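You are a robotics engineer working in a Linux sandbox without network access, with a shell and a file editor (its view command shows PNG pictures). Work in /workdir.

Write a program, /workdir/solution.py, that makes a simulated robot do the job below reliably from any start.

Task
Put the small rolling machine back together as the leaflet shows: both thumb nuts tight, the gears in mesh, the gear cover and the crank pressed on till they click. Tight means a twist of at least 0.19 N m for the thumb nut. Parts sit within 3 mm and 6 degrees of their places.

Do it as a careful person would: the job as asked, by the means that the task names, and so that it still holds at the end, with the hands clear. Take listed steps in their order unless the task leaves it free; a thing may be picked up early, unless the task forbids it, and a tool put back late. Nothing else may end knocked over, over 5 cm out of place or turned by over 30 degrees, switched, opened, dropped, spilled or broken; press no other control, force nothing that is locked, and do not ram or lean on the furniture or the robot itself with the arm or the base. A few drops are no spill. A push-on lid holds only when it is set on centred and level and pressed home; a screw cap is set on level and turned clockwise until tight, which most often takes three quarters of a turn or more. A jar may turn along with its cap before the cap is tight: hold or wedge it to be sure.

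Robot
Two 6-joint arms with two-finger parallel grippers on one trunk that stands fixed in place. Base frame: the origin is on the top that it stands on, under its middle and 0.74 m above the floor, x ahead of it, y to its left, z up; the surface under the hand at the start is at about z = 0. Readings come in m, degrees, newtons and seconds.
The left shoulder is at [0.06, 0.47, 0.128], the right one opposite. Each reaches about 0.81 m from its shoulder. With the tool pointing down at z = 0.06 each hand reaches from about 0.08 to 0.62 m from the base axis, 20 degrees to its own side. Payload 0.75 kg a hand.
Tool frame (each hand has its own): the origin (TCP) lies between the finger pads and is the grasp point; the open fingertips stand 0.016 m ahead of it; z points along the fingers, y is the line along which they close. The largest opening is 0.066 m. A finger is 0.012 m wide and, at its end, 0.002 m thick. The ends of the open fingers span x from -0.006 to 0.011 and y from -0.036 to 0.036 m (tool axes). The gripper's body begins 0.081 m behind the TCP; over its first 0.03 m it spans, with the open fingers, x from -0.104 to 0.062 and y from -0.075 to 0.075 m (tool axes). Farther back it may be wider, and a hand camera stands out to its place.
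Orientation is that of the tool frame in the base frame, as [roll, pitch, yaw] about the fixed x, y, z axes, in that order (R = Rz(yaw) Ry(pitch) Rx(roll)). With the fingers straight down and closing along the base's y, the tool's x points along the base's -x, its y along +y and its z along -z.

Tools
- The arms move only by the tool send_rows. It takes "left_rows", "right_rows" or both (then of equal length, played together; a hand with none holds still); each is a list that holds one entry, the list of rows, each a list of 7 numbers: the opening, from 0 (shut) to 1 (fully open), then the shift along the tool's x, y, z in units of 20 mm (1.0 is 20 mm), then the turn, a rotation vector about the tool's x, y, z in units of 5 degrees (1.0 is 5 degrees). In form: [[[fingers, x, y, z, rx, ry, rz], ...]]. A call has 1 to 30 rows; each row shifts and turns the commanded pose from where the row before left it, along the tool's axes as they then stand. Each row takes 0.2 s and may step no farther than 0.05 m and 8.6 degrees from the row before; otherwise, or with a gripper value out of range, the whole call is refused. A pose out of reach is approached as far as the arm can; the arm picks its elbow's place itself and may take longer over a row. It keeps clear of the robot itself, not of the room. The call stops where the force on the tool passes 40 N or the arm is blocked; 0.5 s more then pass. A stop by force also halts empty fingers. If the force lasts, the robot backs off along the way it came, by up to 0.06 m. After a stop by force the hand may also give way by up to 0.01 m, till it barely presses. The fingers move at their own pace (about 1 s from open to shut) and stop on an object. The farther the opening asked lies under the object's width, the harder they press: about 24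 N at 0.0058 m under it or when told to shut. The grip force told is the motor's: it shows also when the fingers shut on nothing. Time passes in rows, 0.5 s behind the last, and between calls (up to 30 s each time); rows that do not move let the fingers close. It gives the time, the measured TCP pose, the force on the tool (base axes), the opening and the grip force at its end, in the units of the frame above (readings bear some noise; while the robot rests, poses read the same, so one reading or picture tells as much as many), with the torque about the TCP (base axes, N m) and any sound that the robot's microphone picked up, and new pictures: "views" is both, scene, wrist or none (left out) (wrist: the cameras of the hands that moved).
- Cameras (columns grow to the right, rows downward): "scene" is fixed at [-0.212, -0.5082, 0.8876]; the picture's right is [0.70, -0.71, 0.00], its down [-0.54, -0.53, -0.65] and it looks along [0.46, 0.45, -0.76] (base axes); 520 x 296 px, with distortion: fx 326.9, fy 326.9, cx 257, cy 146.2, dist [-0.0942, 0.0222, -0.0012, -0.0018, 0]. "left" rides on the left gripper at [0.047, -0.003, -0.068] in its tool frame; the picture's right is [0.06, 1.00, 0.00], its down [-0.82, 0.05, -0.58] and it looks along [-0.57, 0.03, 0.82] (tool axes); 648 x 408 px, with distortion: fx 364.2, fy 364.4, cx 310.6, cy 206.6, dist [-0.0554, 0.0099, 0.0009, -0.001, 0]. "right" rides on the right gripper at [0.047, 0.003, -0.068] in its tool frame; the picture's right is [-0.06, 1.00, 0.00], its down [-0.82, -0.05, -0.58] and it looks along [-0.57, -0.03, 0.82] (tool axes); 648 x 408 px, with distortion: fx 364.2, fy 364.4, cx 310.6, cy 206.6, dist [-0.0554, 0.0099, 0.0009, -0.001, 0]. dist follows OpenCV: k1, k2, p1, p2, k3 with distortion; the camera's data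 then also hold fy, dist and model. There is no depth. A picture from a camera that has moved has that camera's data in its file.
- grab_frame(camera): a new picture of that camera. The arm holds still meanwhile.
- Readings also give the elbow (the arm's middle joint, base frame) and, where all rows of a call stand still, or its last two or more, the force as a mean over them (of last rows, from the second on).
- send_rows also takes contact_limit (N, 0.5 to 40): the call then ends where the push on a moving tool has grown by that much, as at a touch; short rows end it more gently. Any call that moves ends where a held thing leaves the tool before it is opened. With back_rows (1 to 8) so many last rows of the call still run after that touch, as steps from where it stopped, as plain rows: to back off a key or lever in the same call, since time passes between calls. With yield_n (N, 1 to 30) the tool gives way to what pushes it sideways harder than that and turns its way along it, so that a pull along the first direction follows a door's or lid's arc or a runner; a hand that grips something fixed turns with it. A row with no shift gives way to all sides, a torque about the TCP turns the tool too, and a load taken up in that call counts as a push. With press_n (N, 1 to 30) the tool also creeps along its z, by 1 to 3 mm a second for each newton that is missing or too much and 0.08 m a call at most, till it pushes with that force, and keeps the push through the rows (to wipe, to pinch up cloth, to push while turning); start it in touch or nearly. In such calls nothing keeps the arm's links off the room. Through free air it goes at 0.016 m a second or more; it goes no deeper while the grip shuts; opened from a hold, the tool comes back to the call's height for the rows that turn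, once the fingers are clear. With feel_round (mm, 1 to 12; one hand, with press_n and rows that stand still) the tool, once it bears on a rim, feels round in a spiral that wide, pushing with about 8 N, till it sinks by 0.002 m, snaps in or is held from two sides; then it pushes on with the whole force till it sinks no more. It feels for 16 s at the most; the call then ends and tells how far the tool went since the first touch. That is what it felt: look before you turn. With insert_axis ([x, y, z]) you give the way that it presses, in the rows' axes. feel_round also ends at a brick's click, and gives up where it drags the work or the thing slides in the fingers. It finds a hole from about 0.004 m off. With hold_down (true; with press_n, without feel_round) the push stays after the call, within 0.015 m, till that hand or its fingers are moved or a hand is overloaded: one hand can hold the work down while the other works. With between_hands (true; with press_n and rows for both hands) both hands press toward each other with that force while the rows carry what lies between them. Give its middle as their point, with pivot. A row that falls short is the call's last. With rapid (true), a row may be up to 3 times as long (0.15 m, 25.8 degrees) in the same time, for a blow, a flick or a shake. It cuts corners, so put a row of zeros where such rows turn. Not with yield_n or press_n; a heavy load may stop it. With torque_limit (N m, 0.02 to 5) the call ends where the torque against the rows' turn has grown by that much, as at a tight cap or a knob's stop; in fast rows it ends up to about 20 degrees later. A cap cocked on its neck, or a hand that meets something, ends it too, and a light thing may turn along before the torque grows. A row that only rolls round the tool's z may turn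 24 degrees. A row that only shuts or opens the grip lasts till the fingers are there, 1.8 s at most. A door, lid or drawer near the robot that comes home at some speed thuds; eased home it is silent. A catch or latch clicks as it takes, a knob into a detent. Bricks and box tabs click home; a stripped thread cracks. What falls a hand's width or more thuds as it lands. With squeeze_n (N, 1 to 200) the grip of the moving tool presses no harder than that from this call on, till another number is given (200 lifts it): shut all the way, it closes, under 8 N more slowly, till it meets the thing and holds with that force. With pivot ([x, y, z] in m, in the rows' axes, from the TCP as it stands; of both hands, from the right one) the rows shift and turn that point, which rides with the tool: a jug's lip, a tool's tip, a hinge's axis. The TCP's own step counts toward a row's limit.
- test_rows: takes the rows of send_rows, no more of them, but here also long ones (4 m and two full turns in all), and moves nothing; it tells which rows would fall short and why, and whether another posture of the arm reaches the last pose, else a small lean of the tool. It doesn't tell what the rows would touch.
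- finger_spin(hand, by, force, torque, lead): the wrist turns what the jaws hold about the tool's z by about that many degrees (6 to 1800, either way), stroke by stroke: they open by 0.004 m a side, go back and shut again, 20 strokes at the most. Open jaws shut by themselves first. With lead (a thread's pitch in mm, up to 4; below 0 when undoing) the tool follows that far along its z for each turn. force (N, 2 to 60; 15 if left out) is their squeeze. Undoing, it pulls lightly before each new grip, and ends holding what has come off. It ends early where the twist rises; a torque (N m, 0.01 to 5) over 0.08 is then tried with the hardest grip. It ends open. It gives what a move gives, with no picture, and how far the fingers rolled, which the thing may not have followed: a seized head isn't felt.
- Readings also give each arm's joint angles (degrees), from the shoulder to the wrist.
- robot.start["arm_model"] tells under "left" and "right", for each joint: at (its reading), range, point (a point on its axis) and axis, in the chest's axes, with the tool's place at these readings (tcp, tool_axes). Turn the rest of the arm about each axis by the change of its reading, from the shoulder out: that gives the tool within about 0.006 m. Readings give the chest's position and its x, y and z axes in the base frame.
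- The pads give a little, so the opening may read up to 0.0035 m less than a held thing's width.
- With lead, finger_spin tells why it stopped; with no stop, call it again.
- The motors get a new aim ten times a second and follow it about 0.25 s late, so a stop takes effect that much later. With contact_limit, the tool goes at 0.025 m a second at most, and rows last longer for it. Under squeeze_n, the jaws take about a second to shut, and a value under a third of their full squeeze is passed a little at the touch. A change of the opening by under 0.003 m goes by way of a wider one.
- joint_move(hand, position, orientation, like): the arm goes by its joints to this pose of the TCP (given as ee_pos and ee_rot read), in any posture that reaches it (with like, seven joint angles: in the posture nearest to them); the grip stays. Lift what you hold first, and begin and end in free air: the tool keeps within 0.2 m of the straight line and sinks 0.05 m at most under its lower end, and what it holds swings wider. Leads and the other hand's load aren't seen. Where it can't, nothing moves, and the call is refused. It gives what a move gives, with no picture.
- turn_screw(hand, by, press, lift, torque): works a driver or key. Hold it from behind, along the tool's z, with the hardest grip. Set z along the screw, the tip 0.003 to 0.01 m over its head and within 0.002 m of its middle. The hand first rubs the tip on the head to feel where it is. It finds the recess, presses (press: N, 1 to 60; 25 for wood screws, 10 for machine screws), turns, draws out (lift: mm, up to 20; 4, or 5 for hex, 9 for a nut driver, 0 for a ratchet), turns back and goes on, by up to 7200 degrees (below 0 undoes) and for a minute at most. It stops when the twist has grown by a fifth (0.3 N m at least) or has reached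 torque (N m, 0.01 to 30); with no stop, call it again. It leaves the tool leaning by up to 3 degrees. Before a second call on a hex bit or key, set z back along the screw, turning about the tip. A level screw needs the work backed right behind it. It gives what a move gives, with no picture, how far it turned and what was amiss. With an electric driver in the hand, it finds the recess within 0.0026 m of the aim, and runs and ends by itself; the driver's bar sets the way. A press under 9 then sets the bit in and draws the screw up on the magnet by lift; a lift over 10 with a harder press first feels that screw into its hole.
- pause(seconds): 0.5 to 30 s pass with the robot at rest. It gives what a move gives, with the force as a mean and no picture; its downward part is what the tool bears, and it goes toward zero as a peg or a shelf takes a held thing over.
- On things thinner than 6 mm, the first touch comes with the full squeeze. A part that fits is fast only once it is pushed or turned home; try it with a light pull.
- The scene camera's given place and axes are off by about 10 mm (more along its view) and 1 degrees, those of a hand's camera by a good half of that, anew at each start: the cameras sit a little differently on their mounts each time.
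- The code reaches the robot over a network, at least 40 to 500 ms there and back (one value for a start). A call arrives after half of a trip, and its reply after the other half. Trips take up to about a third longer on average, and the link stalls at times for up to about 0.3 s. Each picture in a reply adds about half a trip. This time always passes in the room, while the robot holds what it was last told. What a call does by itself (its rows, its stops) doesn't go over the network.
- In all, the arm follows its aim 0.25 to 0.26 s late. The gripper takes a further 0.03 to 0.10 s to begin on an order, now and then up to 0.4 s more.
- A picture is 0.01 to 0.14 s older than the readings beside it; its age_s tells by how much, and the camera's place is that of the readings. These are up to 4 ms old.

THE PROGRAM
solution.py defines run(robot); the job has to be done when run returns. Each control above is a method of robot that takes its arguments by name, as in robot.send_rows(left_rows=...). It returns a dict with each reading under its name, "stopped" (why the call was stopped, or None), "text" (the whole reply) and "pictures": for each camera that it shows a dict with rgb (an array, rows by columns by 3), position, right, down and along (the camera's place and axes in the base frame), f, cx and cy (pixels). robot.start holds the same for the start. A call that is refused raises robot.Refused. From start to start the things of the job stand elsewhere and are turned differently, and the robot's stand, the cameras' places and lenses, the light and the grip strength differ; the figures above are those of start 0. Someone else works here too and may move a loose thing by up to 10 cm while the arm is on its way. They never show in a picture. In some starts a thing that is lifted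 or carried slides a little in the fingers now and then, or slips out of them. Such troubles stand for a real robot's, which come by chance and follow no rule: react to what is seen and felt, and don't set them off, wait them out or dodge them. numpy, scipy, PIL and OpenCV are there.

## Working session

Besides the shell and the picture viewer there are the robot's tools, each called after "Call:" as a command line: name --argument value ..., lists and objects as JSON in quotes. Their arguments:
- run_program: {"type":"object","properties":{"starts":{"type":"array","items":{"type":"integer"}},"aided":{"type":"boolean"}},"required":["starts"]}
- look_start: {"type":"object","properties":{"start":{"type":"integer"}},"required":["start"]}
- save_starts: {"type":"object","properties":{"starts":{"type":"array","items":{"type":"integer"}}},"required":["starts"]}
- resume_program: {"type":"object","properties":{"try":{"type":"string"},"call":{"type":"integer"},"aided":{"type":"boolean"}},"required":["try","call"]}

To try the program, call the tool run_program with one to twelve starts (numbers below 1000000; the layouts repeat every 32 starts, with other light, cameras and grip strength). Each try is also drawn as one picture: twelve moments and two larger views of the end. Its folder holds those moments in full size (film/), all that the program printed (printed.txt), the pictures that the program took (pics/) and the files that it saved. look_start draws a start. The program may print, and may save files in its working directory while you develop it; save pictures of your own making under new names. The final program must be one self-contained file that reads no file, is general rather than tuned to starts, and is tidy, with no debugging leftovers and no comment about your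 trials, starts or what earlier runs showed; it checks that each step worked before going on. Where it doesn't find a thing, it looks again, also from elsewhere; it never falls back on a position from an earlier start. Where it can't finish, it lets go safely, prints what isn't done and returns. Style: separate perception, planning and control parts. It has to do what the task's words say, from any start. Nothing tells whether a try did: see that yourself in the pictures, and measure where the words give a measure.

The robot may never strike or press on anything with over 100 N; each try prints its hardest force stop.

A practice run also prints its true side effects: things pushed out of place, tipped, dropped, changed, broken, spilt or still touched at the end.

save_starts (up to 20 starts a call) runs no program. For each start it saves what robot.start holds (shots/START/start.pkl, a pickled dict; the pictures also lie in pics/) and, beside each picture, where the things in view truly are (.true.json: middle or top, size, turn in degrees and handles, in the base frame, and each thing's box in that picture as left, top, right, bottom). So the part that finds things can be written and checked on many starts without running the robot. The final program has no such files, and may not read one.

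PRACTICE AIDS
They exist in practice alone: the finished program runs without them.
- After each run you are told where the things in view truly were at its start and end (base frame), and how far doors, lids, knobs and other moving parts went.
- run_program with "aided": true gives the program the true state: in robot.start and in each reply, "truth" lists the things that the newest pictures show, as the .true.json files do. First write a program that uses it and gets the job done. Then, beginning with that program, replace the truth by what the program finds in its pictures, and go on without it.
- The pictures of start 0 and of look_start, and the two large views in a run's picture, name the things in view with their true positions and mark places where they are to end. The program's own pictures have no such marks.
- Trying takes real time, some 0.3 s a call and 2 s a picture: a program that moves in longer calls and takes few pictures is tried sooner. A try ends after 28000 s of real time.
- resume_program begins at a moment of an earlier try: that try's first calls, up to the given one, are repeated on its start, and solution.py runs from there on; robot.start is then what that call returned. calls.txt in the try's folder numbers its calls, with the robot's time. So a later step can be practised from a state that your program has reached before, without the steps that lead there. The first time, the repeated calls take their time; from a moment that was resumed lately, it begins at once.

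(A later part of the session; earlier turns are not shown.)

```bash
cd /workdir; cat src/j_crew.py src/m_job.py
```

```text
# ---------------------------------------------------------------------------
# Control: both arms at the bench, moving about and looking
# ---------------------------------------------------------------------------

class Crew:
    """The two arms, of which one works at a time while the other stands aside."""

    def __init__(self, robot):
        self.left, self.right = self.arms = Arm(robot, "left"), Arm(robot, "right")
        self.bench = Bench([arm.chain.shoulder for arm in self.arms])
        self.active = None

    def other(self, arm):
        return self.right if arm is self.left else self.left

    def nearest(self, point):
        """The arm with an empty hand that is nearest to a point."""
        return min(self.arms, key=lambda arm: norm(arm.chain.shoulder - point) + 9 * bool(arm.load))

    @staticmethod
    def parked(arm):
        return arm.joints_for(tool_frame([0.32, 0.43 * arm.chain.sign, 0.28], -0.15 * arm.chain.sign))

    def space(self, arm, *skip, hand=None):
        """The room that an arm has once the other one stands aside: as it is, or with this bare hand."""
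        other = self.other(arm)
        aside = arm_points(other.chain, self.parked(other) if self.active is other else other.q)
        return Space(arm.chain, np.vstack([self.bench.points(*skip), aside]), self.bench.wall, self.bench.floor,
                     hand or hand_shape(round(arm.opening / MM)), None if hand else arm.load)

    def go(self, arm, q):
        if self.active is self.other(arm):
            self.park(self.active)
        self.active = arm
        for _ in range(4):
            space = self.space(arm)
            route = space.route(arm.q, q, 14 * MM) or space.route(arm.q, q, 5 * MM)
            if route is None:
                if space.gap(arm.q) > 8 * MM or not space.is_free_above(arm.q, 0.06):
                    break
                say("NOTE lift", space.gap(arm.q) / MM)  #dev
                arm.move(shift(z=0.06) @ arm.tool)
            elif arm.follow(route):
                say("go stopped", arm.reply["stopped"])  #dev
                arm.move(shift(z=0.02) @ arm.tool)
            else:
                if not arm.aim_known and not arm.load and space.gap(q) > 15 * MM:
                    before = arm.q  #dev
                    arm.take_aim(q + arm.bias(q) - arm.drift)
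                    say("retook aim", (before - q) / DEG, (arm.q - q) / DEG)  #dev
                return
        raise Trouble("there is no free way for the %s arm" % arm.side)

    def gets_to(self, arm, T):
        """Bring the tool to a pose; tells whether there was a way."""
        try:
            self.go(arm, arm.joints_for(T))
        except Trouble:
            say("NOTE", short_trace())  #dev
            return False
        return True

    def park(self, arm):
        self.go(arm, self.parked(arm))
        self.active = None

    def look(self, arm, target, distance, bearing=0.0, slant=0.3, screens=()):
        """A picture of a target; None if the arm has no view of it."""
        q = plan_view(self.space(arm), screens, arm.mount, target, distance, bearing, slant)
        if q is None:
            return None
        self.go(arm, q)
        return arm.picture()

    def sweep(self, coverage, take_in, enough, most):
        """Take the views of a coverage in turn until enough has been seen, or so many were taken."""
        while most and coverage.views:
            gain, arm, q = coverage.next_view(self.active)
            if enough(gain):
                return
            if self.space(arm).gap(q) > 18 * MM:
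                self.go(arm, q)
                picture = arm.picture()
                take_in(picture)
                coverage.add(picture, self.bench.things())
                say("sweep", arm.side, "%.3f" % gain)  #dev
                most -= 1

    def examine(self, hunch, known):
        """(support, thing) from close looks at what may be a lost thing."""
        arm, distance, pictures = self.nearest(hunch.middle), 0.16 + 0.9 * hunch.shape.size, []
        screens = [thing for thing in known if thing.distance(hunch.middle) < 0.15]
        for bearing, slant in ((0, 0.15), (1.3, 0.6), (-1.3, 0.6), (np.pi, 0.5), (0, 0.6)):
            if len(pictures) < 3:
                picture = self.look(arm, hunch.middle, distance, bearing, slant, screens) \
                    or self.look(self.other(arm), hunch.middle, distance, bearing, slant, screens)
                pictures += [picture] if picture else []
        support, T = identify(pictures, hunch, known)
        say("EXAMINED", hunch.shape.name, len(pictures), "%.2f" % support, six(hunch.pose), six(T))  #dev
        return support, settled(Thing(hunch.shape, T))

    def look_for(self, shape, near, known, pictures=(), most=40):
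        """Search the table for a thing, first round a likely place; the longer that takes, the less is asked."""
        cells, leads, examined = table_cells(), [], []

        def take_in(picture):
            leads.extend((fit.support, Thing(shape, fit.pose)) for fit in hunches(picture, shape, known))

        for picture in pictures:
            take_in(picture)
        for arm in self.arms:
            if not arm.load:
                arm.set_fingers(FULL_OPENING)
            arm.picture()
        coverage = Coverage(cells, np.exp(-norm((cells - near)[:, :2]) / 0.09), self.arms)
        for n in range(most):
            support, hunch = max(leads, key=lambda lead: lead[0], default=(0, None))
            if support > max(0.7 - 0.04 * n, 0.4) and len(examined) <= 1 + n // 2:
                examined.append(self.examine(hunch, known))
                leads[:] = [lead for lead in leads if norm(lead[1].middle - hunch.middle) > 0.025]
            else:
                self.sweep(coverage, take_in, lambda _: False, 1)
            support, thing = max(examined, key=lambda result: result[0], default=(0, None))
            if support > max(0.71 - 0.012 * n, 0.52):
                return thing
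        raise Trouble("the %s is lost" % shape.name)

    def find_machine(self):
        """The machine is not where it was: search for it from a safe height."""
        bench, machine = self.bench, self.bench.machine
        bench.floor = bench.FOG
        try:
            machine.pose = flat(self.look_for(machine.shape, machine.middle, bench.things(machine)).pose)
        finally:
            bench.floor = 0.0
        say("FOUND machine", six(machine.pose))  #dev


def table_cells():
    """Points all over the part of the table that the arms can work on."""
    cells = sheet_of(np.arange(-0.08, 0.56, 0.015), np.arange(-0.42, 0.7, 0.015)).reshape(-1, 3)
    return cells[norm(np.abs(cells) - [0.06, 0.47, 0]) > 0.11]


class Survey:
    """The first look round: calibrates both arms, finds the parts and maps the table."""

    VIEWS = (0.3, 0, 0.2), (0.3, 1.4, 0.5), (0.3, -1.4, 0.5), (0.3, 3.1, 0.4), (0.3, 0, 0.55), (0.27, 0, 0)

    def __init__(self, crew):
        self.crew, self.bench = crew, crew.bench
        self.pictures = {arm: [] for arm in crew.arms}

    def run(self):
        crew = self.crew
        for arm in (crew.right, crew.left):
            arm.draw_in()
        crew.park(crew.right)
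        for arm in crew.arms:
            self.find_mount(arm)
        self.calibrate(crew.left, HOUSING, np.array([0.24, 0.12, 0]))
        plate = self.find_landmark(crew.left, PLATE, np.array([0.34, -0.04, 0]), rough=False)
        self.align(plate, self.calibrate(crew.right, PLATE, plate[:3, 3]))
        self.take_stock()

    @staticmethod
    def find_mount(arm):
        shots = []
        for opening in (0.03, 0.008, FULL_OPENING):
            arm.set_fingers(opening)
            arm.picture()
            shots.append((Picture(arm.reply["pictures"][arm.side]), arm.opening))
        arm.mount = fit_mount(shots, arm.mount)

    def find_landmark(self, arm, shape, near, rough):
        """The pose of a large thing, looked for round a likely place."""
        cells, found = table_cells(), []

        def spread_of(thing):
            return rest_spread(shape, thing.pose, *((4, 10, 3) if rough else (2.5,)))

        def take_in(picture):
            found.extend(sightings(Overhead(picture), shape, laid_out(shape), spread_of, least=0.75))

        self.crew.sweep(Coverage(cells, np.exp(-norm(cells - near) / 0.06), [arm]), take_in, lambda _: found, 12)
        if not found:
            raise Trouble("the %s was not found" % shape.name)
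        return flat(found[0].pose) @ laid_out(shape)

    def calibrate(self, arm, shape, near):
        """Learn an arm's errors from views all round one thing; gives that thing's pose."""
        mount = arm.mount
        for attempt in range(3):
            arm.mount, arm.chain.offsets, arm.chain.sag = mount, np.zeros(6), np.zeros(3)
            calibration = Calibration(arm.chain, mount, self.find_landmark(arm, shape, near, rough=True))
            pictures = []
            for distance, bearing, slant in self.VIEWS:
                landmark = Thing(shape, calibration.landmark())
                picture = self.crew.look(arm, landmark.middle * [1, 1, 0.6], distance + 0.03 * (shape is PLATE),
                                         bearing + 0.6 * attempt, slant)
                if picture and calibration.take_in(picture, shape):
                    arm.mount = calibration.mount()
                    pictures.append(picture)
            if calibration.agreeing >= 5 - (attempt > 0):
                self.pictures[arm] = pictures
                say("calibrated", arm.side, len(pictures), calibration.x[:9] / DEG, np.round(calibration.misses, 0))  #dev
                return calibration.landmark()
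        raise Trouble("the %s arm could not be calibrated" % arm.side)

    def align(self, by_left, by_right):
        """Correct both waists so that the arms agree on where one thing lies."""
        left, right = (np.cross(Z, T[:3, 3] - arm.chain.shoulder)[:2] for arm, T in zip(self.crew.arms, (by_left, by_right)))
        turns = np.linalg.solve(np.c_[left, -right], (by_right - by_left)[:2, 3])
        say("align", turns / DEG, "yaw left", wrap(yaw_of(by_left) + turns[0] - yaw_of(by_right) - turns[1], np.pi) / DEG)  #dev
        if np.abs(turns).max() < 4.5 * DEG:
            for arm, turn in zip(self.crew.arms, turns):
                arm.chain.offsets = arm.chain.offsets - arm.chain.sign * turn * np.eye(6)[0]

    def take_stock(self):
        crew, bench = self.crew, self.bench
        search, pictures = Search(), []
        cells = table_cells()
        cells = np.vstack([cells, cells[(cells[:, 1] > 0.1) & (cells[:, 1] < 0.58) & (cells[:, 0] > 0.05)][::2] + 0.08 * Z])
        coverage = Coverage(cells, np.ones(len(cells)), crew.arms)

        def take_in(picture):
            search.add(picture)
            pictures.append(picture)

        for arm, earlier in self.pictures.items():
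            for picture in earlier:
                picture.pose = arm.chain.true_pose(picture.joints) @ arm.mount
                take_in(picture)
                coverage.add(picture, bench.things())
        crew.sweep(coverage, take_in, lambda gain: gain < 0.02 and not search.missing(), 24)
        found = search.found()
        if HOUSING in search.missing():
            raise Trouble("the housing was not found")
        bench.machine = next(thing for thing in found if thing.shape is HOUSING)
        bench.parts = [thing for thing in found if thing.shape is not HOUSING]
        bench.fixtures += [Thing(REST, shift(z=-PLATE_REST) @ part.pose) for part in found if part.shape is PLATE]
        for _ in range(4):
            if find_rack(crew, pictures, RACKED):
                break
            crew.sweep(coverage, take_in, lambda _: False, 3)
        else:
            raise Trouble("the rack was not found")
        for picture in pictures:
            bench.table.add(picture, bench.things())
        bench.read_map()
        bench.floor = 0.0


def find_rack(crew, pictures, racked):
    """Find the rack by the parts in it and enter both; tells whether that worked."""
    bench = crew.bench
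    for guess in rack_guesses(pictures, racked):
        things = [Thing(shape, guess @ pose(p=np.array(place) * MM)) for shape, place in racked]
        picture = crew.look(crew.left, apply(guess, 0.08 * Z), 0.32, slant=0.35)
        pictures += [picture] if picture else []
        seen = []
        for thing, (_, place) in zip(things, racked):
            others = [other for other in things if other is not thing] + [Thing(RACK, guess)]
            views = sorted(pictures, key=lambda view: -view.shows(thing.skin).mean())[:3]
            fit = max((locate(view, thing.shape, thing.pose, rest_spread(thing.shape, thing.pose, 5, 1), others)
                       for view in views), key=lambda fit: fit.support * min(fit.count, 80))
            if fit.support > 0.6:
                thing.pose = upright([*fit.pose[:2, 3], thing.pose[2, 3]], yaw_of(guess))
                seen.append((np.array(place[:2]) * MM, fit.pose[:2, 3]))
        say("rack", six(guess), len(seen))  #dev
        if len(seen) >= max(len(racked) - 1, 1):
            bench.rack = Thing(RACK, level_fit(*map(np.array, zip(*seen))) if len(seen) > 2 else guess)
            for thing in things:
                thing.pose = upright(thing.pose[:3, 3], yaw_of(bench.rack.pose))
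            bench.parts += things
            return True
    return False


# ---------------------------------------------------------------------------
# Control: the steps of the leaflet
# ---------------------------------------------------------------------------

class Job:
    def __init__(self, robot):
        self.crew = Crew(robot)
        self.bench, self.fetcher = self.crew.bench, Fetcher(self.crew)
        self.done, self.gear_turn = 0, 0.0

    def run(self):
        Survey(self.crew).run()
        self.assemble()

    def assemble(self):
        for step in STEPS[self.done:]:
            keep(self, "step %d %s" % (self.done, step.shape.name))  #dev
            self.do(step)
            self.done += 1
            self.bench.machine.shape = machine_shape(self.done)
            if step.shape is WIPER:
                self.straighten(step)
        keep(self, "step 15 wipers")  #dev
        for step in STEPS:
            if step.shape is WIPER:
                self.straighten(step)

    def goal(self, step):
        return step.berth(self.bench.machine, self.yaw_for(step))

    def yaw_for(self, step):
        """A part's turn in the machine; the second gear's teeth go between those of the first."""
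        return TOOTH / 2 - self.gear_turn if step.shape is GEAR and step.x < 0 else 0.0

    def do(self, step):
        part = self.seat(step)
        if step.shape is NUT:
            NutDriver(self.crew, step, part).run()
        self.bench.parts.remove(part)

    def seat(self, step):
        """Set a part in until it is seen to sit in its place; gives the part."""
        self.fetcher, setbacks = Fetcher(self.crew), 0
        for _ in range(8):
            try:
                self.put_back()
                part = self.set_in(step)
                if part and self.sits(step, part):
                    return part
            except Dropped as drop:
                say("DROPPED", step.shape.name, drop.part.middle / MM)  #dev
                self.fetcher.find_again(step.shape, drop.part.middle)
            except Trouble:
                say("NOTE setback", short_trace())  #dev
                setbacks += 1
                if setbacks == 3:
                    raise
        raise Trouble("the %s does not sit in its place" % step.shape.name)

    def set_in(self, step):
        """Fetch a part, set it into the machine and let go of it; gives the part, or None if it would not go in."""
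        twins = [self.goal(later) for later in STEPS[self.done + 1:] if later.shape is step.shape]
        arm = self.fetcher.fetch(step.shape, self.goal(step), twins[0] if twins else None)
        for _ in range(3):
            try:
                Fitting(self.crew, arm, step, self.yaw_for(step)).run()
                break
            except Trouble:
                say("NOTE", short_trace())  #dev
                continue
        else:
            return None
        part = arm.let_go()
        self.bench.parts.append(part)
        arm.move(shift(z=max(clearing(part, arm.tool), step.rise if step.rise < 0.06 else 0)) @ arm.tool)
        return part

    def measure(self, step, yaw, is_right):
        """How a part stands off its place, from looks across the machine; None if it is not seen there.

        One look will do if it shows the part right; else the middle one of three counts.
        """
        crew, machine, arm, offs = self.crew, self.bench.machine, self.crew.active, []
        arm.set_fingers(FULL_OPENING)
        across = wrap(yaw_of(machine.pose) + np.pi / 2 - yaw_to(arm.chain.shoulder - machine.middle), np.pi)
        for bearing in across + np.array([0, np.pi, 0.7, -0.7]):
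            middle = Thing(step.shape, machine.pose @ step.place(yaw)).middle
            picture = crew.look(arm, middle, 0.24 if is_tall(step.shape) else 0.18, bearing, 0.7)
            if picture and see_machine(self.bench, picture, []):
                off = see_fitted(picture, Thing(machine_shape(self.done, step), machine.pose), step, yaw)
                offs += [] if off is None else [untwist(off)]
                if len(offs) == 3 or len(offs) == 1 and is_right(twist(offs[0])):
                    break
        return twist(np.median(offs, 0)) if offs else None

    def sits(self, step, part):
        """Look whether a part sits in its place, and note where it is."""
        shape, machine = step.shape, self.bench.machine
        yaw, fast = yaw_of(inv(machine.pose) @ part.pose), self.crew.active.latched or not step.clicks

        def is_home(off):
            turned = shape is CRANK and abs(yaw + yaw_of(off)) > 4 * DEG
            return off[2, 3] < (2.5 if shape is PLATE else 3.5) * MM and norm(off[:2, 3]) < 3.5 * MM \
                and lean_of(off) < 7 * DEG and not turned

        off = self.measure(step, yaw, is_home)
        if off is None:
            return not self.lies_about(part) and fast
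        part.pose = machine.pose @ step.place(yaw) @ off
        if shape is GEAR and step.x > 0:
            self.gear_turn = yaw + yaw_of(off)
        return fast and is_home(off)

    def lies_about(self, part):
        """Whether a part that was felt to go home but is not seen there lies on the table; it is then entered there."""
        try:
            part.pose = self.crew.look_for(part.shape, part.middle, self.bench.things(part), most=6).pose
        except Trouble:
            return False
        return True

    def straighten(self, step):
        """A wiper can stay leaning outward in its slot; it is then pushed upright."""
        def stands(off):
            return np.sign(step.x) * apply(off, WIPER.bounds.mean(0))[0] < 2 * MM

        for _ in range(4):
            off = self.measure(step, 0.0, stands)
            if off is None or stands(off):
                return
            nudge_wiper(self.crew, step)
        raise Trouble("a wiper does not stay upright")

    def put_back(self):
        """Set down what a hand still holds."""
        for arm in self.crew.arms:
            if arm.load:
                self.fetcher.put_down(arm, self.fetcher.source)

    def stand_clear(self):
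        self.put_back()
        if self.crew.active:
            self.crew.park(self.crew.active)


def run(robot):
    job = Job(robot)
    for stage in (job.run, job.stand_clear):
        try:
            stage()
        except Exception as trouble:
            left = [step.shape.name for step in STEPS[job.done:]]
            print("Stopped: %s. Not fitted: %s." % (trouble, ", ".join(left) or "nothing"))
```

```bash
cd /workdir; cat src/l_fit.py; cat x/pk.py x/dev.py x/e10.py x/drop.py
```

```text
# ---------------------------------------------------------------------------
# Control: setting a part into the machine
# ---------------------------------------------------------------------------

def machine_spread(machine, across, up, lean, turn):
    return spread_about([0, 0, machine.shape.points[:, 2].mean()], across, across, up, lean, lean, turn)


def see_machine(bench, picture, hiding):
    """Correct the machine's pose by a picture; tells whether it shows the machine there."""
    machine, others = bench.machine, hiding + bench.near(bench.machine)
    middle = machine.shape.points.mean(0)
    level = upright([*apply(machine.pose, middle)[:2], middle[2]], yaw_of(machine.pose)) @ pose(p=-middle)
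    fit = track(picture, machine.shape, level, machine_spread(machine, 1, 0.7, 0.2, 0.4),
                machine_spread(machine, 5, 1, 0.3, 3), others)
    if fit.support > 0.55 and fit.count > 30:
        machine.pose = fit.pose
        return True
    return False


def see_fitted(picture, machine, step, yaw):
    """How a part stands off its place, as a pose in the place's frame; None if the picture does not show it."""
    place, shape = machine.pose @ step.place(yaw), step.shape
    guesses = [place @ pose(rot(lean * DEG * Y)) for lean in ((-4, -2, 0, 2, 4) if shape is WIPER else (0,))]
    fit = max((locate(picture, shape, guess, rest_spread(shape, guess, 0.8, 4, 1), [machine]) for guess in guesses),
              key=lambda fit: fit.evidence)
    say("CHECK", shape.name, "%.2f" % fit.support, six(inv(place) @ fit.pose), fit.count)  #dev
    return inv(place) @ fit.pose if fit.support > 0.5 and fit.count > 15 else None


class Fitting:
    """Takes the part that an arm holds down through the gates of its step; heights are in mm."""

    TRIALS = [(r * np.cos(a), r * np.sin(a), turn) for r, a, turn in
              zip(np.sqrt(np.linspace(-0.6, 7, 40).clip(0)), np.arange(40) * 2.4, itertools.cycle((0, 0, 1, -1, 0)))]

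    def __init__(self, crew, arm, step, yaw):
        self.crew, self.bench, self.arm, self.step, self.yaw = crew, crew.bench, arm, step, yaw
        self.top, self.fall, arm.latched = step.rest + step.rise / MM, 0, False

    def tool_at(self, height, x=0, y=0, turn=0):
        turn *= {GEAR: 4, PLATE: 0.3}.get(self.step.shape, 1) * DEG
        place = upright(np.array([self.step.x + x, y, height]) * MM, self.yaw + turn)
        return self.bench.machine.pose @ place @ inv(self.arm.load.pose)

    @property
    def height(self):
        return apply(inv(self.bench.machine.pose), self.arm.held.pose[:3, 3])[2] / MM

    def tell(self, *words):  #dev
        say("  ", *words, six(inv(self.bench.machine.pose @ upright((self.step.x * MM, 0, 0), self.yaw)) @ self.arm.held.pose), self.arm.force)  #dev

    def run(self):
        """Set the part in; where that fails, it is lifted out of the machine again."""
        self.inspect()
        try:
            for gate, floor in zip(self.step.gates, self.step.gates[1:] + (self.step.rest,)):
                self.pass_gate(gate, floor)
            if self.fall > MM:
                self.descend(self.step.rest + self.fall / MM)
            else:
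                self.press_home()
        except Trouble:
            self.lift_out()
            raise

    def lift_out(self):
        self.arm.move(shift(z=max(self.top - self.height, 0) * MM) @ self.arm.tool, pace=0.006, free=False)

    def see(self):
        picture = self.arm.picture()
        self.arm.see_load(picture, [self.bench.machine])
        return see_machine(self.bench, picture, [self.arm.held])

    def inspect(self):
        """Measure part and machine in one picture from a lookout, and hover over the place."""
        crew, arm, step, machine = self.crew, self.arm, self.step, self.bench.machine
        berth = step.berth(machine, self.yaw)
        options = place_options(crew.space(arm, hand=hand_on(arm.pinch)), step.shape, inv(arm.load.pose), berth)
        self.fall = (options[0][1] - berth.pose)[2, 3] if options else berth.falls[-1]
        if options:
            self.yaw = yaw_of(inv(machine.pose) @ options[0][1])
        elif not is_tall(step.shape):
            raise Trouble("the %s cannot be set in as it is held" % step.shape.name)
        lookouts = plan_inspection(crew.space(arm), arm.preview, machine, machine_spread(machine, 4, 1, 0.3, 1.5),
                                   np.array([step.x, 0, step.gates[-1]]) * MM, self.tool_at(self.top))
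        looked = False
        for lookout, rise in itertools.islice(lookouts, 4):
            if crew.gets_to(arm, lookout):
                looked = True
                if self.see():
                    arm.move(shift(z=rise) @ self.tool_at(self.top))
                    arm.move(self.tool_at(self.top))
                    return
        if looked:
            crew.find_machine()
        raise Trouble("the machine is not seen from over the place of the %s" % step.shape.name)

    def look_again(self, gate, n):
        """Before a new try at a gate: the part may have given way in the fingers."""
        tall = is_tall(self.step.shape)
        if gate == self.step.gates[0] and (n % (4 if tall else 8) == 0 or tall and n % 2 == 0 and self.arm.bears):
            self.lift_out()
            self.inspect()
        elif not tall:
            self.hover(gate + 3, (0, 0, 0), False, 0)
            self.see()

    def hover(self, height, trial, free, tries):
        """Hold the part at a height over its place; tells whether it got down there."""
        T = self.tool_at(height, *trial)
        self.descend(height + 12)
        self.arm.move(T, pace=0.005, free=False)
        if self.height > height + 3.5 and self.arm.bears:
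            self.tell("NOTE blocked")  #dev
            self.arm.move(self.tool_at(self.height + 4), free=False)
            return False
        self.arm.settle(T, 0.6 * MM, 1.5 * MM, point=self.arm.load.pose[:3, 3], tries=tries, free=free)
        return True

    def descend(self, height):
        """Go down a stretch on which nothing should be in the way."""
        while self.height > height + 4:
            goal = max(height, self.height - 20)
            self.arm.move(self.tool_at(goal), pace=0.006, free=False)
            if self.height > goal + 7:
                raise Trouble("the %s is stuck on its way down" % self.step.shape.name)
            if goal == height:
                break

    def pass_gate(self, gate, floor):
        """Peck lightly at a gate, a little to all sides if need be, until the part goes through."""
        free, blocked = gate == self.step.gates[0], 0
        for n, trial in enumerate(self.TRIALS):
            if n:
                self.look_again(gate, n)
            if not self.hover(gate + 3, trial, free, 6 if free else 2):
                blocked += 1
            elif self.sinks(gate, floor, trial):
                return
            if blocked == 6:
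                break
        raise Trouble("the %s does not go in" % self.step.shape.name)

    def sinks(self, gate, floor, trial):
        """Lower the part by stages into a gate that has free way down to a floor; tells whether it follows."""
        self.tell("hover")  #dev
        stages = [(gate - 3.5, gate - 1.2), (gate - 6.5, max(gate - 3, floor + 2.3))]
        if gate - floor > (10.5 if floor == self.step.rest else 14):
            stages.append((gate - 11.5, gate - 7))
        for n, (aim, height) in enumerate(stages):
            self.arm.move(self.tool_at(aim, *trial), pace=0.003, free=False)
            self.tell(*(("on",) if n else ("PECK", gate)))  #dev
            if self.height > height and (n or self.arm.force[2] > 3):
                return False
        return True

    def press_home(self):
        arm, step = self.arm, self.step
        self.descend(step.rest + 8)
        for depth in (3, 6, 9, 13, 17, 22):
            arm.move(self.tool_at(step.rest - depth), pace=0.003, free=False)
            self.tell("seat", depth)  #dev
            if arm.latched if step.clicks else self.height < step.rest + 2 or depth > 6:
                break
        else:
            raise Trouble("the %s does not click home" % step.shape.name)
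        if not step.clicks and self.height > step.rest + 6:
            raise Trouble("the %s does not go down to its place" % step.shape.name)
        # A light pull undoes the click, so such a part is let go while it is still pressed.
        arm.move(shift(z=-2 * MM) @ arm.tool if step.clicks else self.tool_at(self.height + 0.5), free=False)


class NutDriver:
    """Turns a nut down its thread, stroke by stroke, and tightens it."""

    OPENING, RISE, SEATED, TIGHT = 0.031, 0.03, 0.15, 0.22
    FREE_RUN = 5.75 * 360 * DEG

    def __init__(self, crew, step, nut):
        self.crew, self.bench, self.step, self.nut = crew, crew.bench, step, nut
        self.arm, self.grips, self.turned = None, None, 0

    def run(self):
        for _ in range(3):
            self.move_in()
            try:
                tight = self.drive()
            except Trouble:
                say("NOTE", short_trace())  #dev
                tight = False
            if not self.look_from_above():
                self.crew.find_machine()
                self.centre()
            if tight:
                return
        raise Trouble("the thumb nut does not get tight")

    def move_in(self):
        """Choose the arm and its stroke, and bring the open fingers over the nut."""
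        crew, nut = self.crew, self.nut
        plans = [(*plan_stroke(crew.space(arm, nut, hand=hand_shape(24, 7)), nut.pose), arm) for arm in crew.arms]
        _, self.grips, self.arm = min(plans, key=lambda plan: plan[0])
        say("stroke plans", ["%.1f" % plan[0] for plan in plans], self.grips and (len(self.grips), 180 - lean_of(self.grips[0]) / DEG))  #dev
        if self.grips is None:
            raise Trouble("no arm can turn the thumb nut")
        self.arm.set_fingers(self.OPENING + 5 * MM)
        crew.go(self.arm, self.arm.joints_for(shift(z=self.RISE) @ nut.pose @ self.grips[0]))

    def drive(self):
        """Long strokes while the nut runs free, then slow ones; tells whether their twist twice got high enough."""
        slow = [upright((0, 0, 0), -2.5 * DEG * k) @ self.grips[0] @ shift(-2.5 * MM) for k in range(20)]
        stops, stopped = [], False
        while len(stops) < 30:
            room = int((self.FREE_RUN - self.turned) / STROKE_STEP)
            if room > 2 and not stopped:
                stopped = self.stroke(self.grips[:room + 1], torque_limit=self.SEATED)
            else:
                stopped = self.stroke(slow, torque_limit=self.TIGHT)
                stops.append(stopped)
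            if sum(stops[-6:]) == 2:
                # A stop twists back a little, so the last stroke runs on until the fingers slip.
                self.stroke(slow[:12])
                return True
        return False

    def centre(self):
        place = self.bench.machine.pose @ self.step.place()
        self.nut.pose = pose(self.nut.pose[:3, :3], [*place[:2, 3], self.nut.pose[2, 3]])

    def see(self, picture):
        """Correct the poses of machine and nut by a picture; tells whether it shows the machine where it was."""
        nut = self.nut
        if not see_machine(self.bench, picture, [nut]):
            return False
        self.centre()
        tight, wide = (rest_spread(NUT, nut.pose, across, 1, 0.1) for across in (1.5, 4))
        fit = track(picture, NUT, nut.pose, tight, wide, [self.bench.machine])
        if fit.support > 0.5:
            place = np.r_[fit.pose[:2, 3], np.clip(fit.pose[2, 3], PLATE_TOP * MM, (PLATE_TOP + THREAD) * MM)]
            nut.pose = pose(nut.pose[:3, :3], place)
            say("   nut at", fit.pose[:3, 3] / MM)  #dev
        return True

    def look_from_above(self):
        """Lift the open fingers off the nut and measure anew, as the twist may have turned the machine."""
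        arm = self.arm
        arm.set_fingers(self.OPENING + 5 * MM)
        arm.move(shift(z=self.RISE + (self.nut.pose @ self.grips[0] - arm.tool)[2, 3]) @ arm.tool)
        return self.see(arm.picture())

    def take_hold(self, grip):
        """Shut the fingers on the nut; where it is not right between them, they come down on it anew."""
        arm = self.arm
        for attempt in range(4):
            if attempt or not self.see(arm.picture()) or norm((self.nut.pose @ grip - arm.tool)[:3, 3]) > 6 * MM:
                say("NOTE anew" if attempt or norm((self.nut.pose @ grip - arm.tool)[:3, 3]) < 0.02 else "anew", attempt, (self.nut.pose @ grip - arm.tool)[:3, 3] / MM)  #dev
                if not self.look_from_above():
                    break
                arm.move(shift(z=self.RISE / 2) @ self.nut.pose @ grip)
                arm.move(self.nut.pose @ grip)
                self.see(arm.picture())
            arm.settle(self.nut.pose @ grip, 0.8 * MM, 1.0 * MM, 2 * DEG, PAD * Z, 4)
            arm.set_fingers(0)
            if abs(arm.opening - PINCHES[NUT][0].width * MM) < 3.5 * MM:
                return
        raise Trouble("the fingers do not find the thumb nut")

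    def stroke(self, grips, **limit):
        """Grip the nut, turn through these grips and go back open; tells whether the twist rose to the limit."""
        arm = self.arm
        self.take_hold(grips[0])
        joints, before = [arm.joints_for(self.nut.pose @ grip) for grip in grips], arm.tool
        stopped = arm.follow(joints[1:], free=False, **limit) or ""
        angle = (10 * DEG - yaw_of(arm.tool @ inv(before))) % (2 * np.pi) - 10 * DEG
        self.turned += angle
        say("  stroke %.0f" % (angle / DEG), limit, stopped[:50], arm.torque, arm.force, arm.opening)  #dev
        arm.set_fingers(self.OPENING)
        arm.follow(joints[np.argmin([travel(q, arm.q) for q in joints])::-1])
        return "torque" in stopped


def nudge_wiper(crew, step):
    """Push a wiper that leans outward in its slot upright with the shut fingertips."""
    machine, side = crew.bench.machine, np.sign(step.x)
    plans = [(*plan_nudge(crew.space(arm, hand=hand_shape(0)), machine.pose, side), arm) for arm in crew.arms]
    _, poses, arm = min(plans, key=lambda plan: plan[0])
    if poses is None:
        raise Trouble("no arm can reach the wiper that leans")
    arm.set_fingers(0)
    crew.go(arm, arm.joints_for(poses[0]))
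    before = machine.pose
    see_machine(crew.bench, arm.picture(), [])
    outside, beside, pushed = (machine.pose @ inv(before) @ T for T in poses)
    near = blend(beside, outside, 0.25)
    arm.move(near)
    arm.settle(near, 0.7 * MM, 2 * MM, DEG)
    for T in (beside, pushed, pushed, beside):
        arm.move(T, pace=0.002)
        say("NOTE nudge" if T is pushed else "  nudge", arm.side, apply(inv(machine.pose) @ arm.tool, [4 * MM, 0, 16 * MM]) / MM, arm.force)  #dev
    arm.move(outside)
import pickle,io,types
def _shapes():
    d={v.name:v for v in list(globals().values()) if isinstance(v,Shape)}
    for k in range(len(STEPS)+1): machine_shape(k).key=f'machine{k}';d[f'machine{k}']=machine_shape(k)
    for k in range(len(STEPS)+1):
        for i,t in enumerate(STEPS): machine_shape(k,t).key=f'machine{k}-{i}';d[f'machine{k}-{i}']=machine_shape(k,t)
    return d
SHAPES=_shapes()
def key(sh): return getattr(sh,'key',sh.name)
class Pk(pickle.Pickler):
    def persistent_id(s,o):
        if isinstance(o,Shape): return ('shape',key(o)) if key(o) in SHAPES else ('none',0)
        if isinstance(o,type) and globals().get(o.__name__) is o and o.__module__==Shape.__module__: return ('class',o.__name__)
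        if type(o).__name__=='Tap': return ('robot',0)
        if isinstance(o,Pinch): return ('pinch',[(k.name,i) for k,v in PINCHES.items() for i,p in enumerate(v) if p is o][0])
        if isinstance(o,Step): return ('step',[i for i,t in enumerate(STEPS) if t is o][0])
    def reducer_override(s,o):
        if isinstance(o,Picture): return (object.__new__,(Picture,),{k:(v.astype(np.uint8) if k=='free' else v) for k,v in o.__dict__.items() if k in('size','focal','centre','lens','pose','free','joints')})
        if isinstance(o,Arm): return (object.__new__,(Arm,),o.__dict__|dict(reply={k:v for k,v in o.reply.items() if k!='pictures'}))
        return NotImplemented
def dump(o,path):
    import gzip
    with gzip.open(path,'wb',1) as f: Pk(f).dump(o)
def load(path,robot=None):
    import gzip
    class U(pickle.Unpickler):
        def persistent_load(s,p): return SHAPES[p[1]] if p[0]=='shape' else globals()[p[1]] if p[0]=='class' else robot if p[0]=='robot' else STEPS[p[1]] if p[0]=='step' else PINCHES[SHAPES[p[1][0]]][p[1][1]] if p[0]=='pinch' else None
    o=U(gzip.open(path,'rb')).load()
    if isinstance(o[0],Job):
        o[0].fetcher.failed={a:[] for a in o[0].crew.arms}
        for a in o[0].crew.arms: a.__dict__.setdefault('latched',False)
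    return o
import time,os,traceback
cv2.setNumThreads(1)
np.set_printoptions(precision=2,suppress=True,linewidth=220)
LOGF=open('log.txt','w');T0=time.time();TAP=[None];SHOTS=[];VERB=[0]
def say(*a): print(TAP[0].n if TAP[0] else 0,*a,file=LOGF,flush=True)
class Tap:
    def __init__(s,robot): s.r=robot;s.start=robot.start;s.Refused=robot.Refused;s.n=0;s.truth=list(robot.start.get('truth',[]));TAP[0]=s;s.clock=0
    def __getattr__(s,k):
        f=getattr(s.r,k)
        def g(**kw):
            d=f(**kw);s.n+=1;s.clock=d.get('clock',s.clock)
            if d.get('truth'): s.truth=d['truth']
            extra=[l for l in d['text'].split('\n') if not l.startswith(('clock','left_','right_','chest','left joints','right joints','stops so far','hardest press'))]
            if extra: say('   #',k,' | '.join(extra)[:400])
            return d
        return g
def six(D): return np.r_[D[:3,3]/MM,rotvec(D[:3,:3])/DEG]
_send=Arm.send
def send(s,aims,*a,**k):
    q0=s.q;c0=s.aim;r=_send(s,aims,*a,**k)
    if VERB[0]: say('    ',s.side[0],len(aims),'daim',(aims[-1]-c0)/DEG,'dq',(s.q-q0)/DEG,'lead',(s.aim-s.q)/DEG,'p',s.tool[:3,3]/MM,'F',s.force)
    return r
Arm.send=send
_picture=Arm.picture
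def picture(s):
    p=_picture(s);d=s.reply['pictures'][s.side];p.shot=dict(i=len(SHOTS),data={k:v for k,v in d.items() if k!='rgb'},jpg=cv2.imencode('.jpg',p.rgb,[1,96,cv2.IMWRITE_JPEG_SAMPLING_FACTOR,cv2.IMWRITE_JPEG_SAMPLING_FACTOR_444])[1],q=s.q,side=s.side,pose=p.pose,tool=s.tool,opening=s.opening,n=s.robot.n,truth=s.robot.truth,fits=[],tag='');SHOTS.append(p.shot);return p
Arm.picture=picture
_locate=locate;QUIET=('sightings','<genexpr>','fit_mount','confirm','resting_fits','<listcomp>')
def locate(p,shape,guess,spread,others=()):
    f=_locate(p,shape,guess,spread,others);who=sys._getframe(1).f_code.co_name
    if who=='track': return f
    if hasattr(p,'shot') and who not in QUIET:
        p.shot['fits'].append((key(shape),guess,f.pose,spread,[(key(t.shape),t.pose) for t in others]));p.shot['tag']=who
        say('   loc',p.shot['i'],who,key(shape),round(f.support,2),f.count,six(inv(guess)@f.pose).round(1))
    return f
import sys
def keep(obj,name):
    dump((obj,TAP[0].n,TAP[0].truth),f'state_{TAP[0].n}.gz');say('STATE',name,'clock %.0f wall %.0f cpu %.0f'%(TAP[0].clock,time.time()-T0,time.process_time()))
def finish():
    import resource;pickle.dump(SHOTS,open('shots.pkl','wb'));say('END clock %.0f wall %.0f cpu %.0f MB %.0f'%(TAP[0].clock,time.time()-T0,time.process_time(),resource.getrusage(0).ru_maxrss/1024))
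def true_pose(t): return upright([*t['centre'][:2],t['foot_top_z'][0]],t['yaw']*DEG)@shift(-.0327*(t['name']=='crank'))
_track=track
def track(p,shape,guess,tight,wide,others=()):
    f=_track(p,shape,guess,tight,wide,others);who=sys._getframe(1).f_code.co_name
    if hasattr(p,'shot'):
        p.shot['fits'].append((key(shape),guess,f.pose,(tight,wide),[(key(t.shape),t.pose) for t in others]));p.shot['tag']=who
        say('   trk',p.shot['i'],who,key(shape),round(f.support,2),f.count,six(inv(guess)@f.pose).round(1))
    return f
def short_trace():
    e=sys.exc_info();return repr(e[1])+' @ '+' < '.join('%s:%d'%(f.name,f.lineno) for f in traceback.extract_tb(e[2])[::-1])
def run(robot):
    if RESUME:
        job,n,truth=load(RESUME,Tap(robot));TAP[0].n=n
        for a in job.crew.arms: a.read(robot.start)
    else: job=Job(Tap(robot))
    try:
        job.assemble() if RESUME else job.run()
        say('RESULT done')
    except Exception:
        say('RESULT failed at',job.done,short_trace());keep(job,'failed')
    try: job.stand_clear()
    except Exception: say('CLEAR',short_trace())
    finish()
RESUME=None
# forced slips while a part is carried
import zlib
def forced(robot,steps,count,salt):
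    rng=np.random.default_rng(zlib.crc32(repr((robot.start['left_joint angles'],robot.start['right_joint angles'],salt)).encode()))
    return {int(k):rng.uniform(.1,.9) for k in rng.choice(steps,count,replace=False)}
DROPS={};JOB=[None]
_go=Crew.go
def go(s,arm,q):
    if arm.load and JOB[0].done in DROPS:
        f=DROPS.pop(JOB[0].done)
        if s.active is s.other(arm): s.park(s.active)
        s.active=arm;space=s.space(arm);route=space.route(arm.q,q,14*MM) or space.route(arm.q,q,5*MM)
        path=np.array([arm.q]+list(route));d=np.r_[0,np.cumsum([travel(a,b) for a,b in zip(path,path[1:])])]
        at=lambda t: np.array([np.interp(t*d[-1],d,path[:,j]) for j in range(6)])
        arm.follow([at(t) for t in np.linspace(0,f,8)[1:]]);load=arm.load;arm.load=None
        arm.grip=(arm.opening+6*MM)/FULL_OPENING;arm.follow([at(t) for t in np.linspace(f,min(f+.08,1),3)[1:]])
        arm.set_fingers(0);part=Thing(load.shape,arm.tool@load.pose);say('FORCED','%.2f'%f,part.middle/MM);arm.aim_known=False
        raise Dropped(part)
    return _go(s,arm,q)
Crew.go=go
class Enough(BaseException): pass
_do=Job.do
def do(s,step):
    if s.done>=STOP: raise Enough()
    return _do(s,step)
Job.do=do
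def run(robot):
    if RESUME:
        job,n,truth=load(RESUME,Tap(robot));TAP[0].n=n
        for a in job.crew.arms: a.read(robot.start)
    else: job=Job(Tap(robot))
    JOB[0]=job;DROPS.update(forced(robot,*PLAN));say('PLAN',DROPS)
    try:
        job.assemble() if RESUME else job.run()
        say('RESULT done')
    except Enough: say('RESULT enough')
    except Exception:
        say('RESULT failed at',job.done,short_trace());keep(job,'failed')
    try: job.stand_clear()
    except Exception: say('CLEAR',short_trace())
    finish()
RESUME=None
PLAN=(range(7),2,1);STOP=7
```

```bash
cd /workdir; grep -n "class TableMap" -A75 src/e_scan.py; cat tools/t_fall.py tools/ld.py; grep -n "def rest_spread" -A14 src/d_vision.py
```

```text
290:class TableMap:
291-    """Where the pictures have shown bare table, and what follows for wall, leaflets and clutter."""
292-
293-    CELL = 4 * MM
294-    XS, YS = np.arange(-0.2, 0.8, CELL), np.arange(-0.8, 0.8, CELL)
295-    NEAREST_LEAFLET, NEAREST_WALL = 0.41, 0.57
296-
297-    def __init__(self):
298-        self.grid = sheet_of(self.XS, self.YS)
299-        self.wood, self.seen = np.zeros((2,) + self.grid.shape[:2])
300-
301-    def add(self, picture, things):
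302-        wood, seen = picture.look_up(picture.colours["wood"], self.grid)
303-        eye = picture.pose[:3, 3]
304-        seen *= norm(self.grid - eye) < 0.52
305-        cells = seen > 0
306-        for thing in things:
307-            seen[cells] *= ~thing.hides(self.grid[cells], eye)
308-        self.wood += wood * seen
309-        self.seen += seen
310-
311-    def covered(self, things, margin):
312-        """The cells under things or within a margin of them."""
313-        image = np.zeros(self.wood.shape, np.uint8)
314-        for thing in things:
315-            cells = (apply(thing.pose, thing.shape.corners)[:, 1::-1] - [self.YS[0], self.XS[0]]) / self.CELL
316-            cv2.fillConvexPoly(image, cv2.convexHull(np.rint(cells).astype(np.int32)), 1)
317-        return cv2.distanceTransform(1 - image, cv2.DIST_L2, 3) * self.CELL <= margin
318-
319-    def clear(self, things):
320-        """Count the places of these things as table: they are allowed for as things."""
321-        cells = self.covered(things, 16 * MM)
322-        self.wood[cells] = self.seen[cells] = 1
323-
324-    @property
325-    def bare(self):
326-        return self.wood > 0.4 * self.seen + 0.3
327-
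328-    def wall(self):
329-        """How far to the left the table is known to reach."""
330-        bare = cv2.morphologyEx(self.bare.astype(np.uint8), cv2.MORPH_OPEN, np.ones((5, 5)))
331-        rows = bare[(self.XS > 0.15) & (self.XS < 0.6)].sum(0) >= 15
332-        return max(self.NEAREST_WALL, self.YS[rows].max(initial=0))
333-
334-    def leaflet_front(self):
335-        """For each y, the x at which a leaflet may begin."""
336-        bare = cv2.morphologyEx(self.bare.astype(np.uint8), cv2.MORPH_OPEN, np.ones((5, 5)))
337-        bare[self.XS < self.NEAREST_LEAFLET] = 1
338-        blocked = cv2.dilate(bare, np.ones((12, 1)), anchor=(0, 0)) == 0
339-        blocked[-1] = True
340-        return self.XS[blocked.argmax(0)]
341-
342-    def obstacles(self):
343-        """Points on the leaning leaflets, and over whatever else is not bare table."""
344-        front = self.leaflet_front()
345-        foot = np.c_[cv2.erode(front[None], np.ones((1, 3)))[0], self.YS, 0 * front][::3]
346-        leaflets = [foot + z * np.array([LEAFLET_LEAN, 0, 1]) for z in np.linspace(0, LEAFLET_HEIGHT, 15)]
347-        strange = cv2.erode(((self.seen > 0.5) & ~self.bare).astype(np.uint8), np.ones((2, 2))) > 0
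348-        strange &= (self.XS[:, None] < front - 0.01) & (self.XS[:, None] > 0.0) & (self.YS < -0.25)
349-        low = self.grid[::2, ::2][strange[::2, ::2]]
350-        far = sheet_of(np.arange(0.17, 0.45, 0.025), np.arange(-0.8, -0.42, 0.025)).reshape(-1, 3)
351-        return np.vstack(leaflets + [low + z * Z for z in (0.015, 0.04)] + [far + z * Z for z in (0.07, 0.115)])
352-
353-    def room(self, things):
354-        """A function that tells how much bare table there is round the places under points."""
355-        free = (self.bare & ~self.covered(things, 0)).astype(np.uint8)
356-        room = cv2.distanceTransform(cv2.morphologyEx(free, cv2.MORPH_CLOSE, np.ones((2, 2))), cv2.DIST_L2, 3)
357-        return lambda points: self.CELL * sample(room, (points[..., 1::-1] - [self.YS[0], self.XS[0]]) / self.CELL)
# offline: can fallen parts be brought to their places? t_fall.py seed n [shape filter]
exec(open('/workdir/tools/feas.py').read().split('if __name__')[0]);cv2.setNumThreads(1)
STATES=[first(d) for d in sorted(glob.glob('/workdir/runs/04[068]*')) if first(d)]
CASES=[(k,i) for k in (0,2,4,6,7,9,11,13,14) for i in range(len(resting(STEPS[k].shape)))]
def case(seed):
    rng=np.random.default_rng(seed);k,i=CASES[seed%len(CASES)];path=STATES[rng.integers(len(STATES))]
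    job,n,tr=load(path);crew=job.crew;b=job.bench;f=job.fetcher
    for a in crew.arms: a.q=crew.parked(a)
    crew.active=None;k+=int(k+1<15 and STEPS[k+1].shape.period==STEPS[k].shape.period and STEPS[k+1].gates[0]-STEPS[k].gates[0]<1 and k not in(6,13) and rng.random()<.5)
    for s in STEPS[:k+1]:
        home=[p for p in b.parts if p.shape is s.shape]
        if not home: return None
        b.parts.remove(home[0])
    job.done=k;b.machine.shape=machine_shape(k);step=STEPS[k];sh=step.shape
    if i>=len(resting(sh)): return None
    while 1:
        t=rng.random();p=(t*home[0].middle+(1-t)*b.machine.middle+rng.normal(size=3)*(.05 if is_tall(sh) else .04))*[1,1,0]
        part=Thing(sh,upright(p,rng.uniform(-4,4))@resting(sh)[i])
        if min(o.distance(part.skin).min() for o in b.things())>.001 and b.table.room([])(part.skin[None]).min()>.003: break
    b.parts.append(part);return job,step,part,i,path
def trial(seed):
    c=case(seed)
    if c is None: return
    job,step,part,i,path=c;f=job.fetcher;b=job.bench;goal=job.goal(step);t0=time.time();o=[]
    head='%d %s %s rest%d at %s gap %.0f:'%(seed,path[14:25],step.shape.name,i,(part.middle[:2]/MM).round(),min(t.distance(part.skin).min() for t in b.things(part))/MM)
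    for _ in range(5):
        cost,arm,relay=f.plan(part,goal)
        if cost==np.inf: o.append('XXX');break
        c,g=f.planner(arm,part).plan(f.berth_of(part),relay or goal);T=part.pose@g.symmetry@g.tool
        o.append('%s%.0f(%.0f)'%(arm.side[0].upper(),180-lean_of(T)/DEG,cost))
        if not relay: break
        part.pose=relay.pose;o.append('>%.0f'%(lean_of(relay.pose)/DEG))
    else: o.append('XXX loop')
    print(head,' '.join(o),'%.0fs'%(time.time()-t0),flush=True)
if __name__=='__main__':
    for s in (range(*map(int,sys.argv[1].split(':'))) if ':' in sys.argv[1] else map(int,sys.argv[1:])): trial(s)
import glob,pickle,sys,time,json
exec(''.join(open(f).read() for f in sorted(glob.glob('/workdir/src/*.py'))))
exec(open('/workdir/x/pk.py').read())
def say(*a): pass
def true_pose(t): return upright([*t['centre'][:2],t['foot_top_z'][0]],t['yaw']*DEG)@shift(-.0327*(t['name']=='crank'))
np.set_printoptions(precision=2,suppress=True,linewidth=200)
def six(D): return np.r_[D[:3,3]/MM,rotvec(D[:3,:3])/DEG]
def pic(s):
    p=Picture(s['data']|(dict(rgb=cv2.imdecode(s['jpg'],1)) if 'jpg' in s else {}));p.pose=s['pose'];p.joints=s['q'];p.mask_fingers(inv(s['tool'])@s['pose'],s['opening']);return p
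def draw(p,items,sc=3,half=None,centre=None,others=(),gain=1):
    im=cv2.resize(np.clip(p.rgb[:,:,::-1].astype(float)*gain,0,255).astype(np.uint8),None,fx=sc,fy=sc,interpolation=cv2.INTER_CUBIC);allp=[]
    for k,(sh,T,*o) in enumerate(items):
        pts=visible_edges(p,sh,T,o[0] if o else others)[0]
        if not len(pts): continue
        u=p.pixels(apply(T,pts));ok=p.shows(apply(T,pts));allp.append(u[ok])
        for a in u[ok]: cv2.circle(im,tuple(((a+.5)*sc*8-4).astype(int)),8,[(0,0,255),(0,255,0),(255,0,255),(0,255,255)][k%4],-1,cv2.LINE_AA,3)
    if half:
        c=np.array(centre) if centre is not None else (np.vstack(allp).mean(0) if sum(map(len,allp)) else p.centre);c=(c*sc).astype(int);h=int(half*sc)
        im=np.pad(im,((h,h),(h,h),(0,0)))[c[1]:c[1]+2*h,c[0]:c[0]+2*h]
    return im
def sheet(ims,cols,out):
    h=max(i.shape[0] for i in ims);w=max(i.shape[1] for i in ims);ims=[np.pad(i,((0,h-i.shape[0]),(0,w-i.shape[1]),(0,0))) for i in ims]
    while len(ims)%cols: ims.append(ims[0]*0)
    cv2.imwrite(out,np.vstack([np.hstack(ims[i:i+cols]) for i in range(0,len(ims),cols)]))
def label(im,t): im=np.ascontiguousarray(im);cv2.putText(im,t,(3,13),0,.45,(0,255,255),1);return im
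def dims(build,x0,pics,T0,sig=(2,2,.2,.1,.1,.01),psig=.7,cam=(.4,.4,.4,.1,.1,.1)):
    x=np.array(x0,float);n=len(x);m=len(pics);g=np.zeros(6);c=np.zeros((m,6))
    P=np.r_[np.broadcast_to(psig,n),sigmas(*sig),np.tile(sigmas(*cam),m)]
    f=[locate(p,build(*x),T0,np.diag(sigmas(*sig))) for p in pics];T0=max(f,key=lambda a:a.support*min(a.count,60)).pose
    for it,reach in enumerate((5,4,3,3,2,2,2,1.5,1.5)):
        H=np.diag(P**-2.);b=-np.r_[x-x0,g,c.ravel()]/P**2;sh=build(*x);res=[]
        for i,p in enumerate(pics):
            T=T0@twist(g+c[i]);eye=apply(inv(T),p.pose[:3,3]);pts,tan,sg=sh.edges(eye);ok=~sh.hides(pts,eye,-.35*MM)&p.shows(apply(T,pts))
            if ok.sum()<5: continue
            u,nr,J=linearise(p,T,pts[ok],tan[ok]);off,st=p.find_edges(u,nr,sg[ok],np.full(len(u),float(reach)));A=np.zeros((len(u),len(P)))
            for k in range(n):
                for e in(1e-3,-1e-3):
                    p2=build(*(x+np.eye(n)[k]*e)).edges(eye)[0]
                    if len(p2)==len(pts): A[:,k]=(J[:,:3]*(p2-pts)[ok]).sum(1)/e;break
            A[:,n:n+6]=J;A[:,n+6+6*i:n+12+6*i]=J;w=st**2/(st**2+14**2)/.3**2/(1+(off/(.5*reach))**2)**2
            H+=A.T@(A*w[:,None]);b+=A.T@(w*off);res.append(np.mean((abs(off)<.9)*np.minimum(st/16,1)))
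        d=np.linalg.solve(H,b);x=x+d[:n];g=g+d[n:n+6];c=c+d[n+6:].reshape(m,6)
    print('x',x,'sd',np.sqrt(np.diag(np.linalg.inv(H)))[:n],'sup',np.array(res),'pose',six(T0@twist(g)))
    return build(*x),[T0@twist(g+c[i]) for i in range(m)]

def truths(S):
    T=[]
    for s in S:
        for t in s['truth']:
            if 'centre' in t and not any(u['name']==t['name'] and norm(np.subtract(u['centre'],t['centre']))<.005 for u in T): T.append(t)
    tr={}
    for t in T: tr.setdefault(t['name'],[]).append(upright([*t['centre'][:2],t['foot_top_z'][0]],t['yaw']*DEG)@shift(-.0327*(t['name']=='crank')))
    return tr
```

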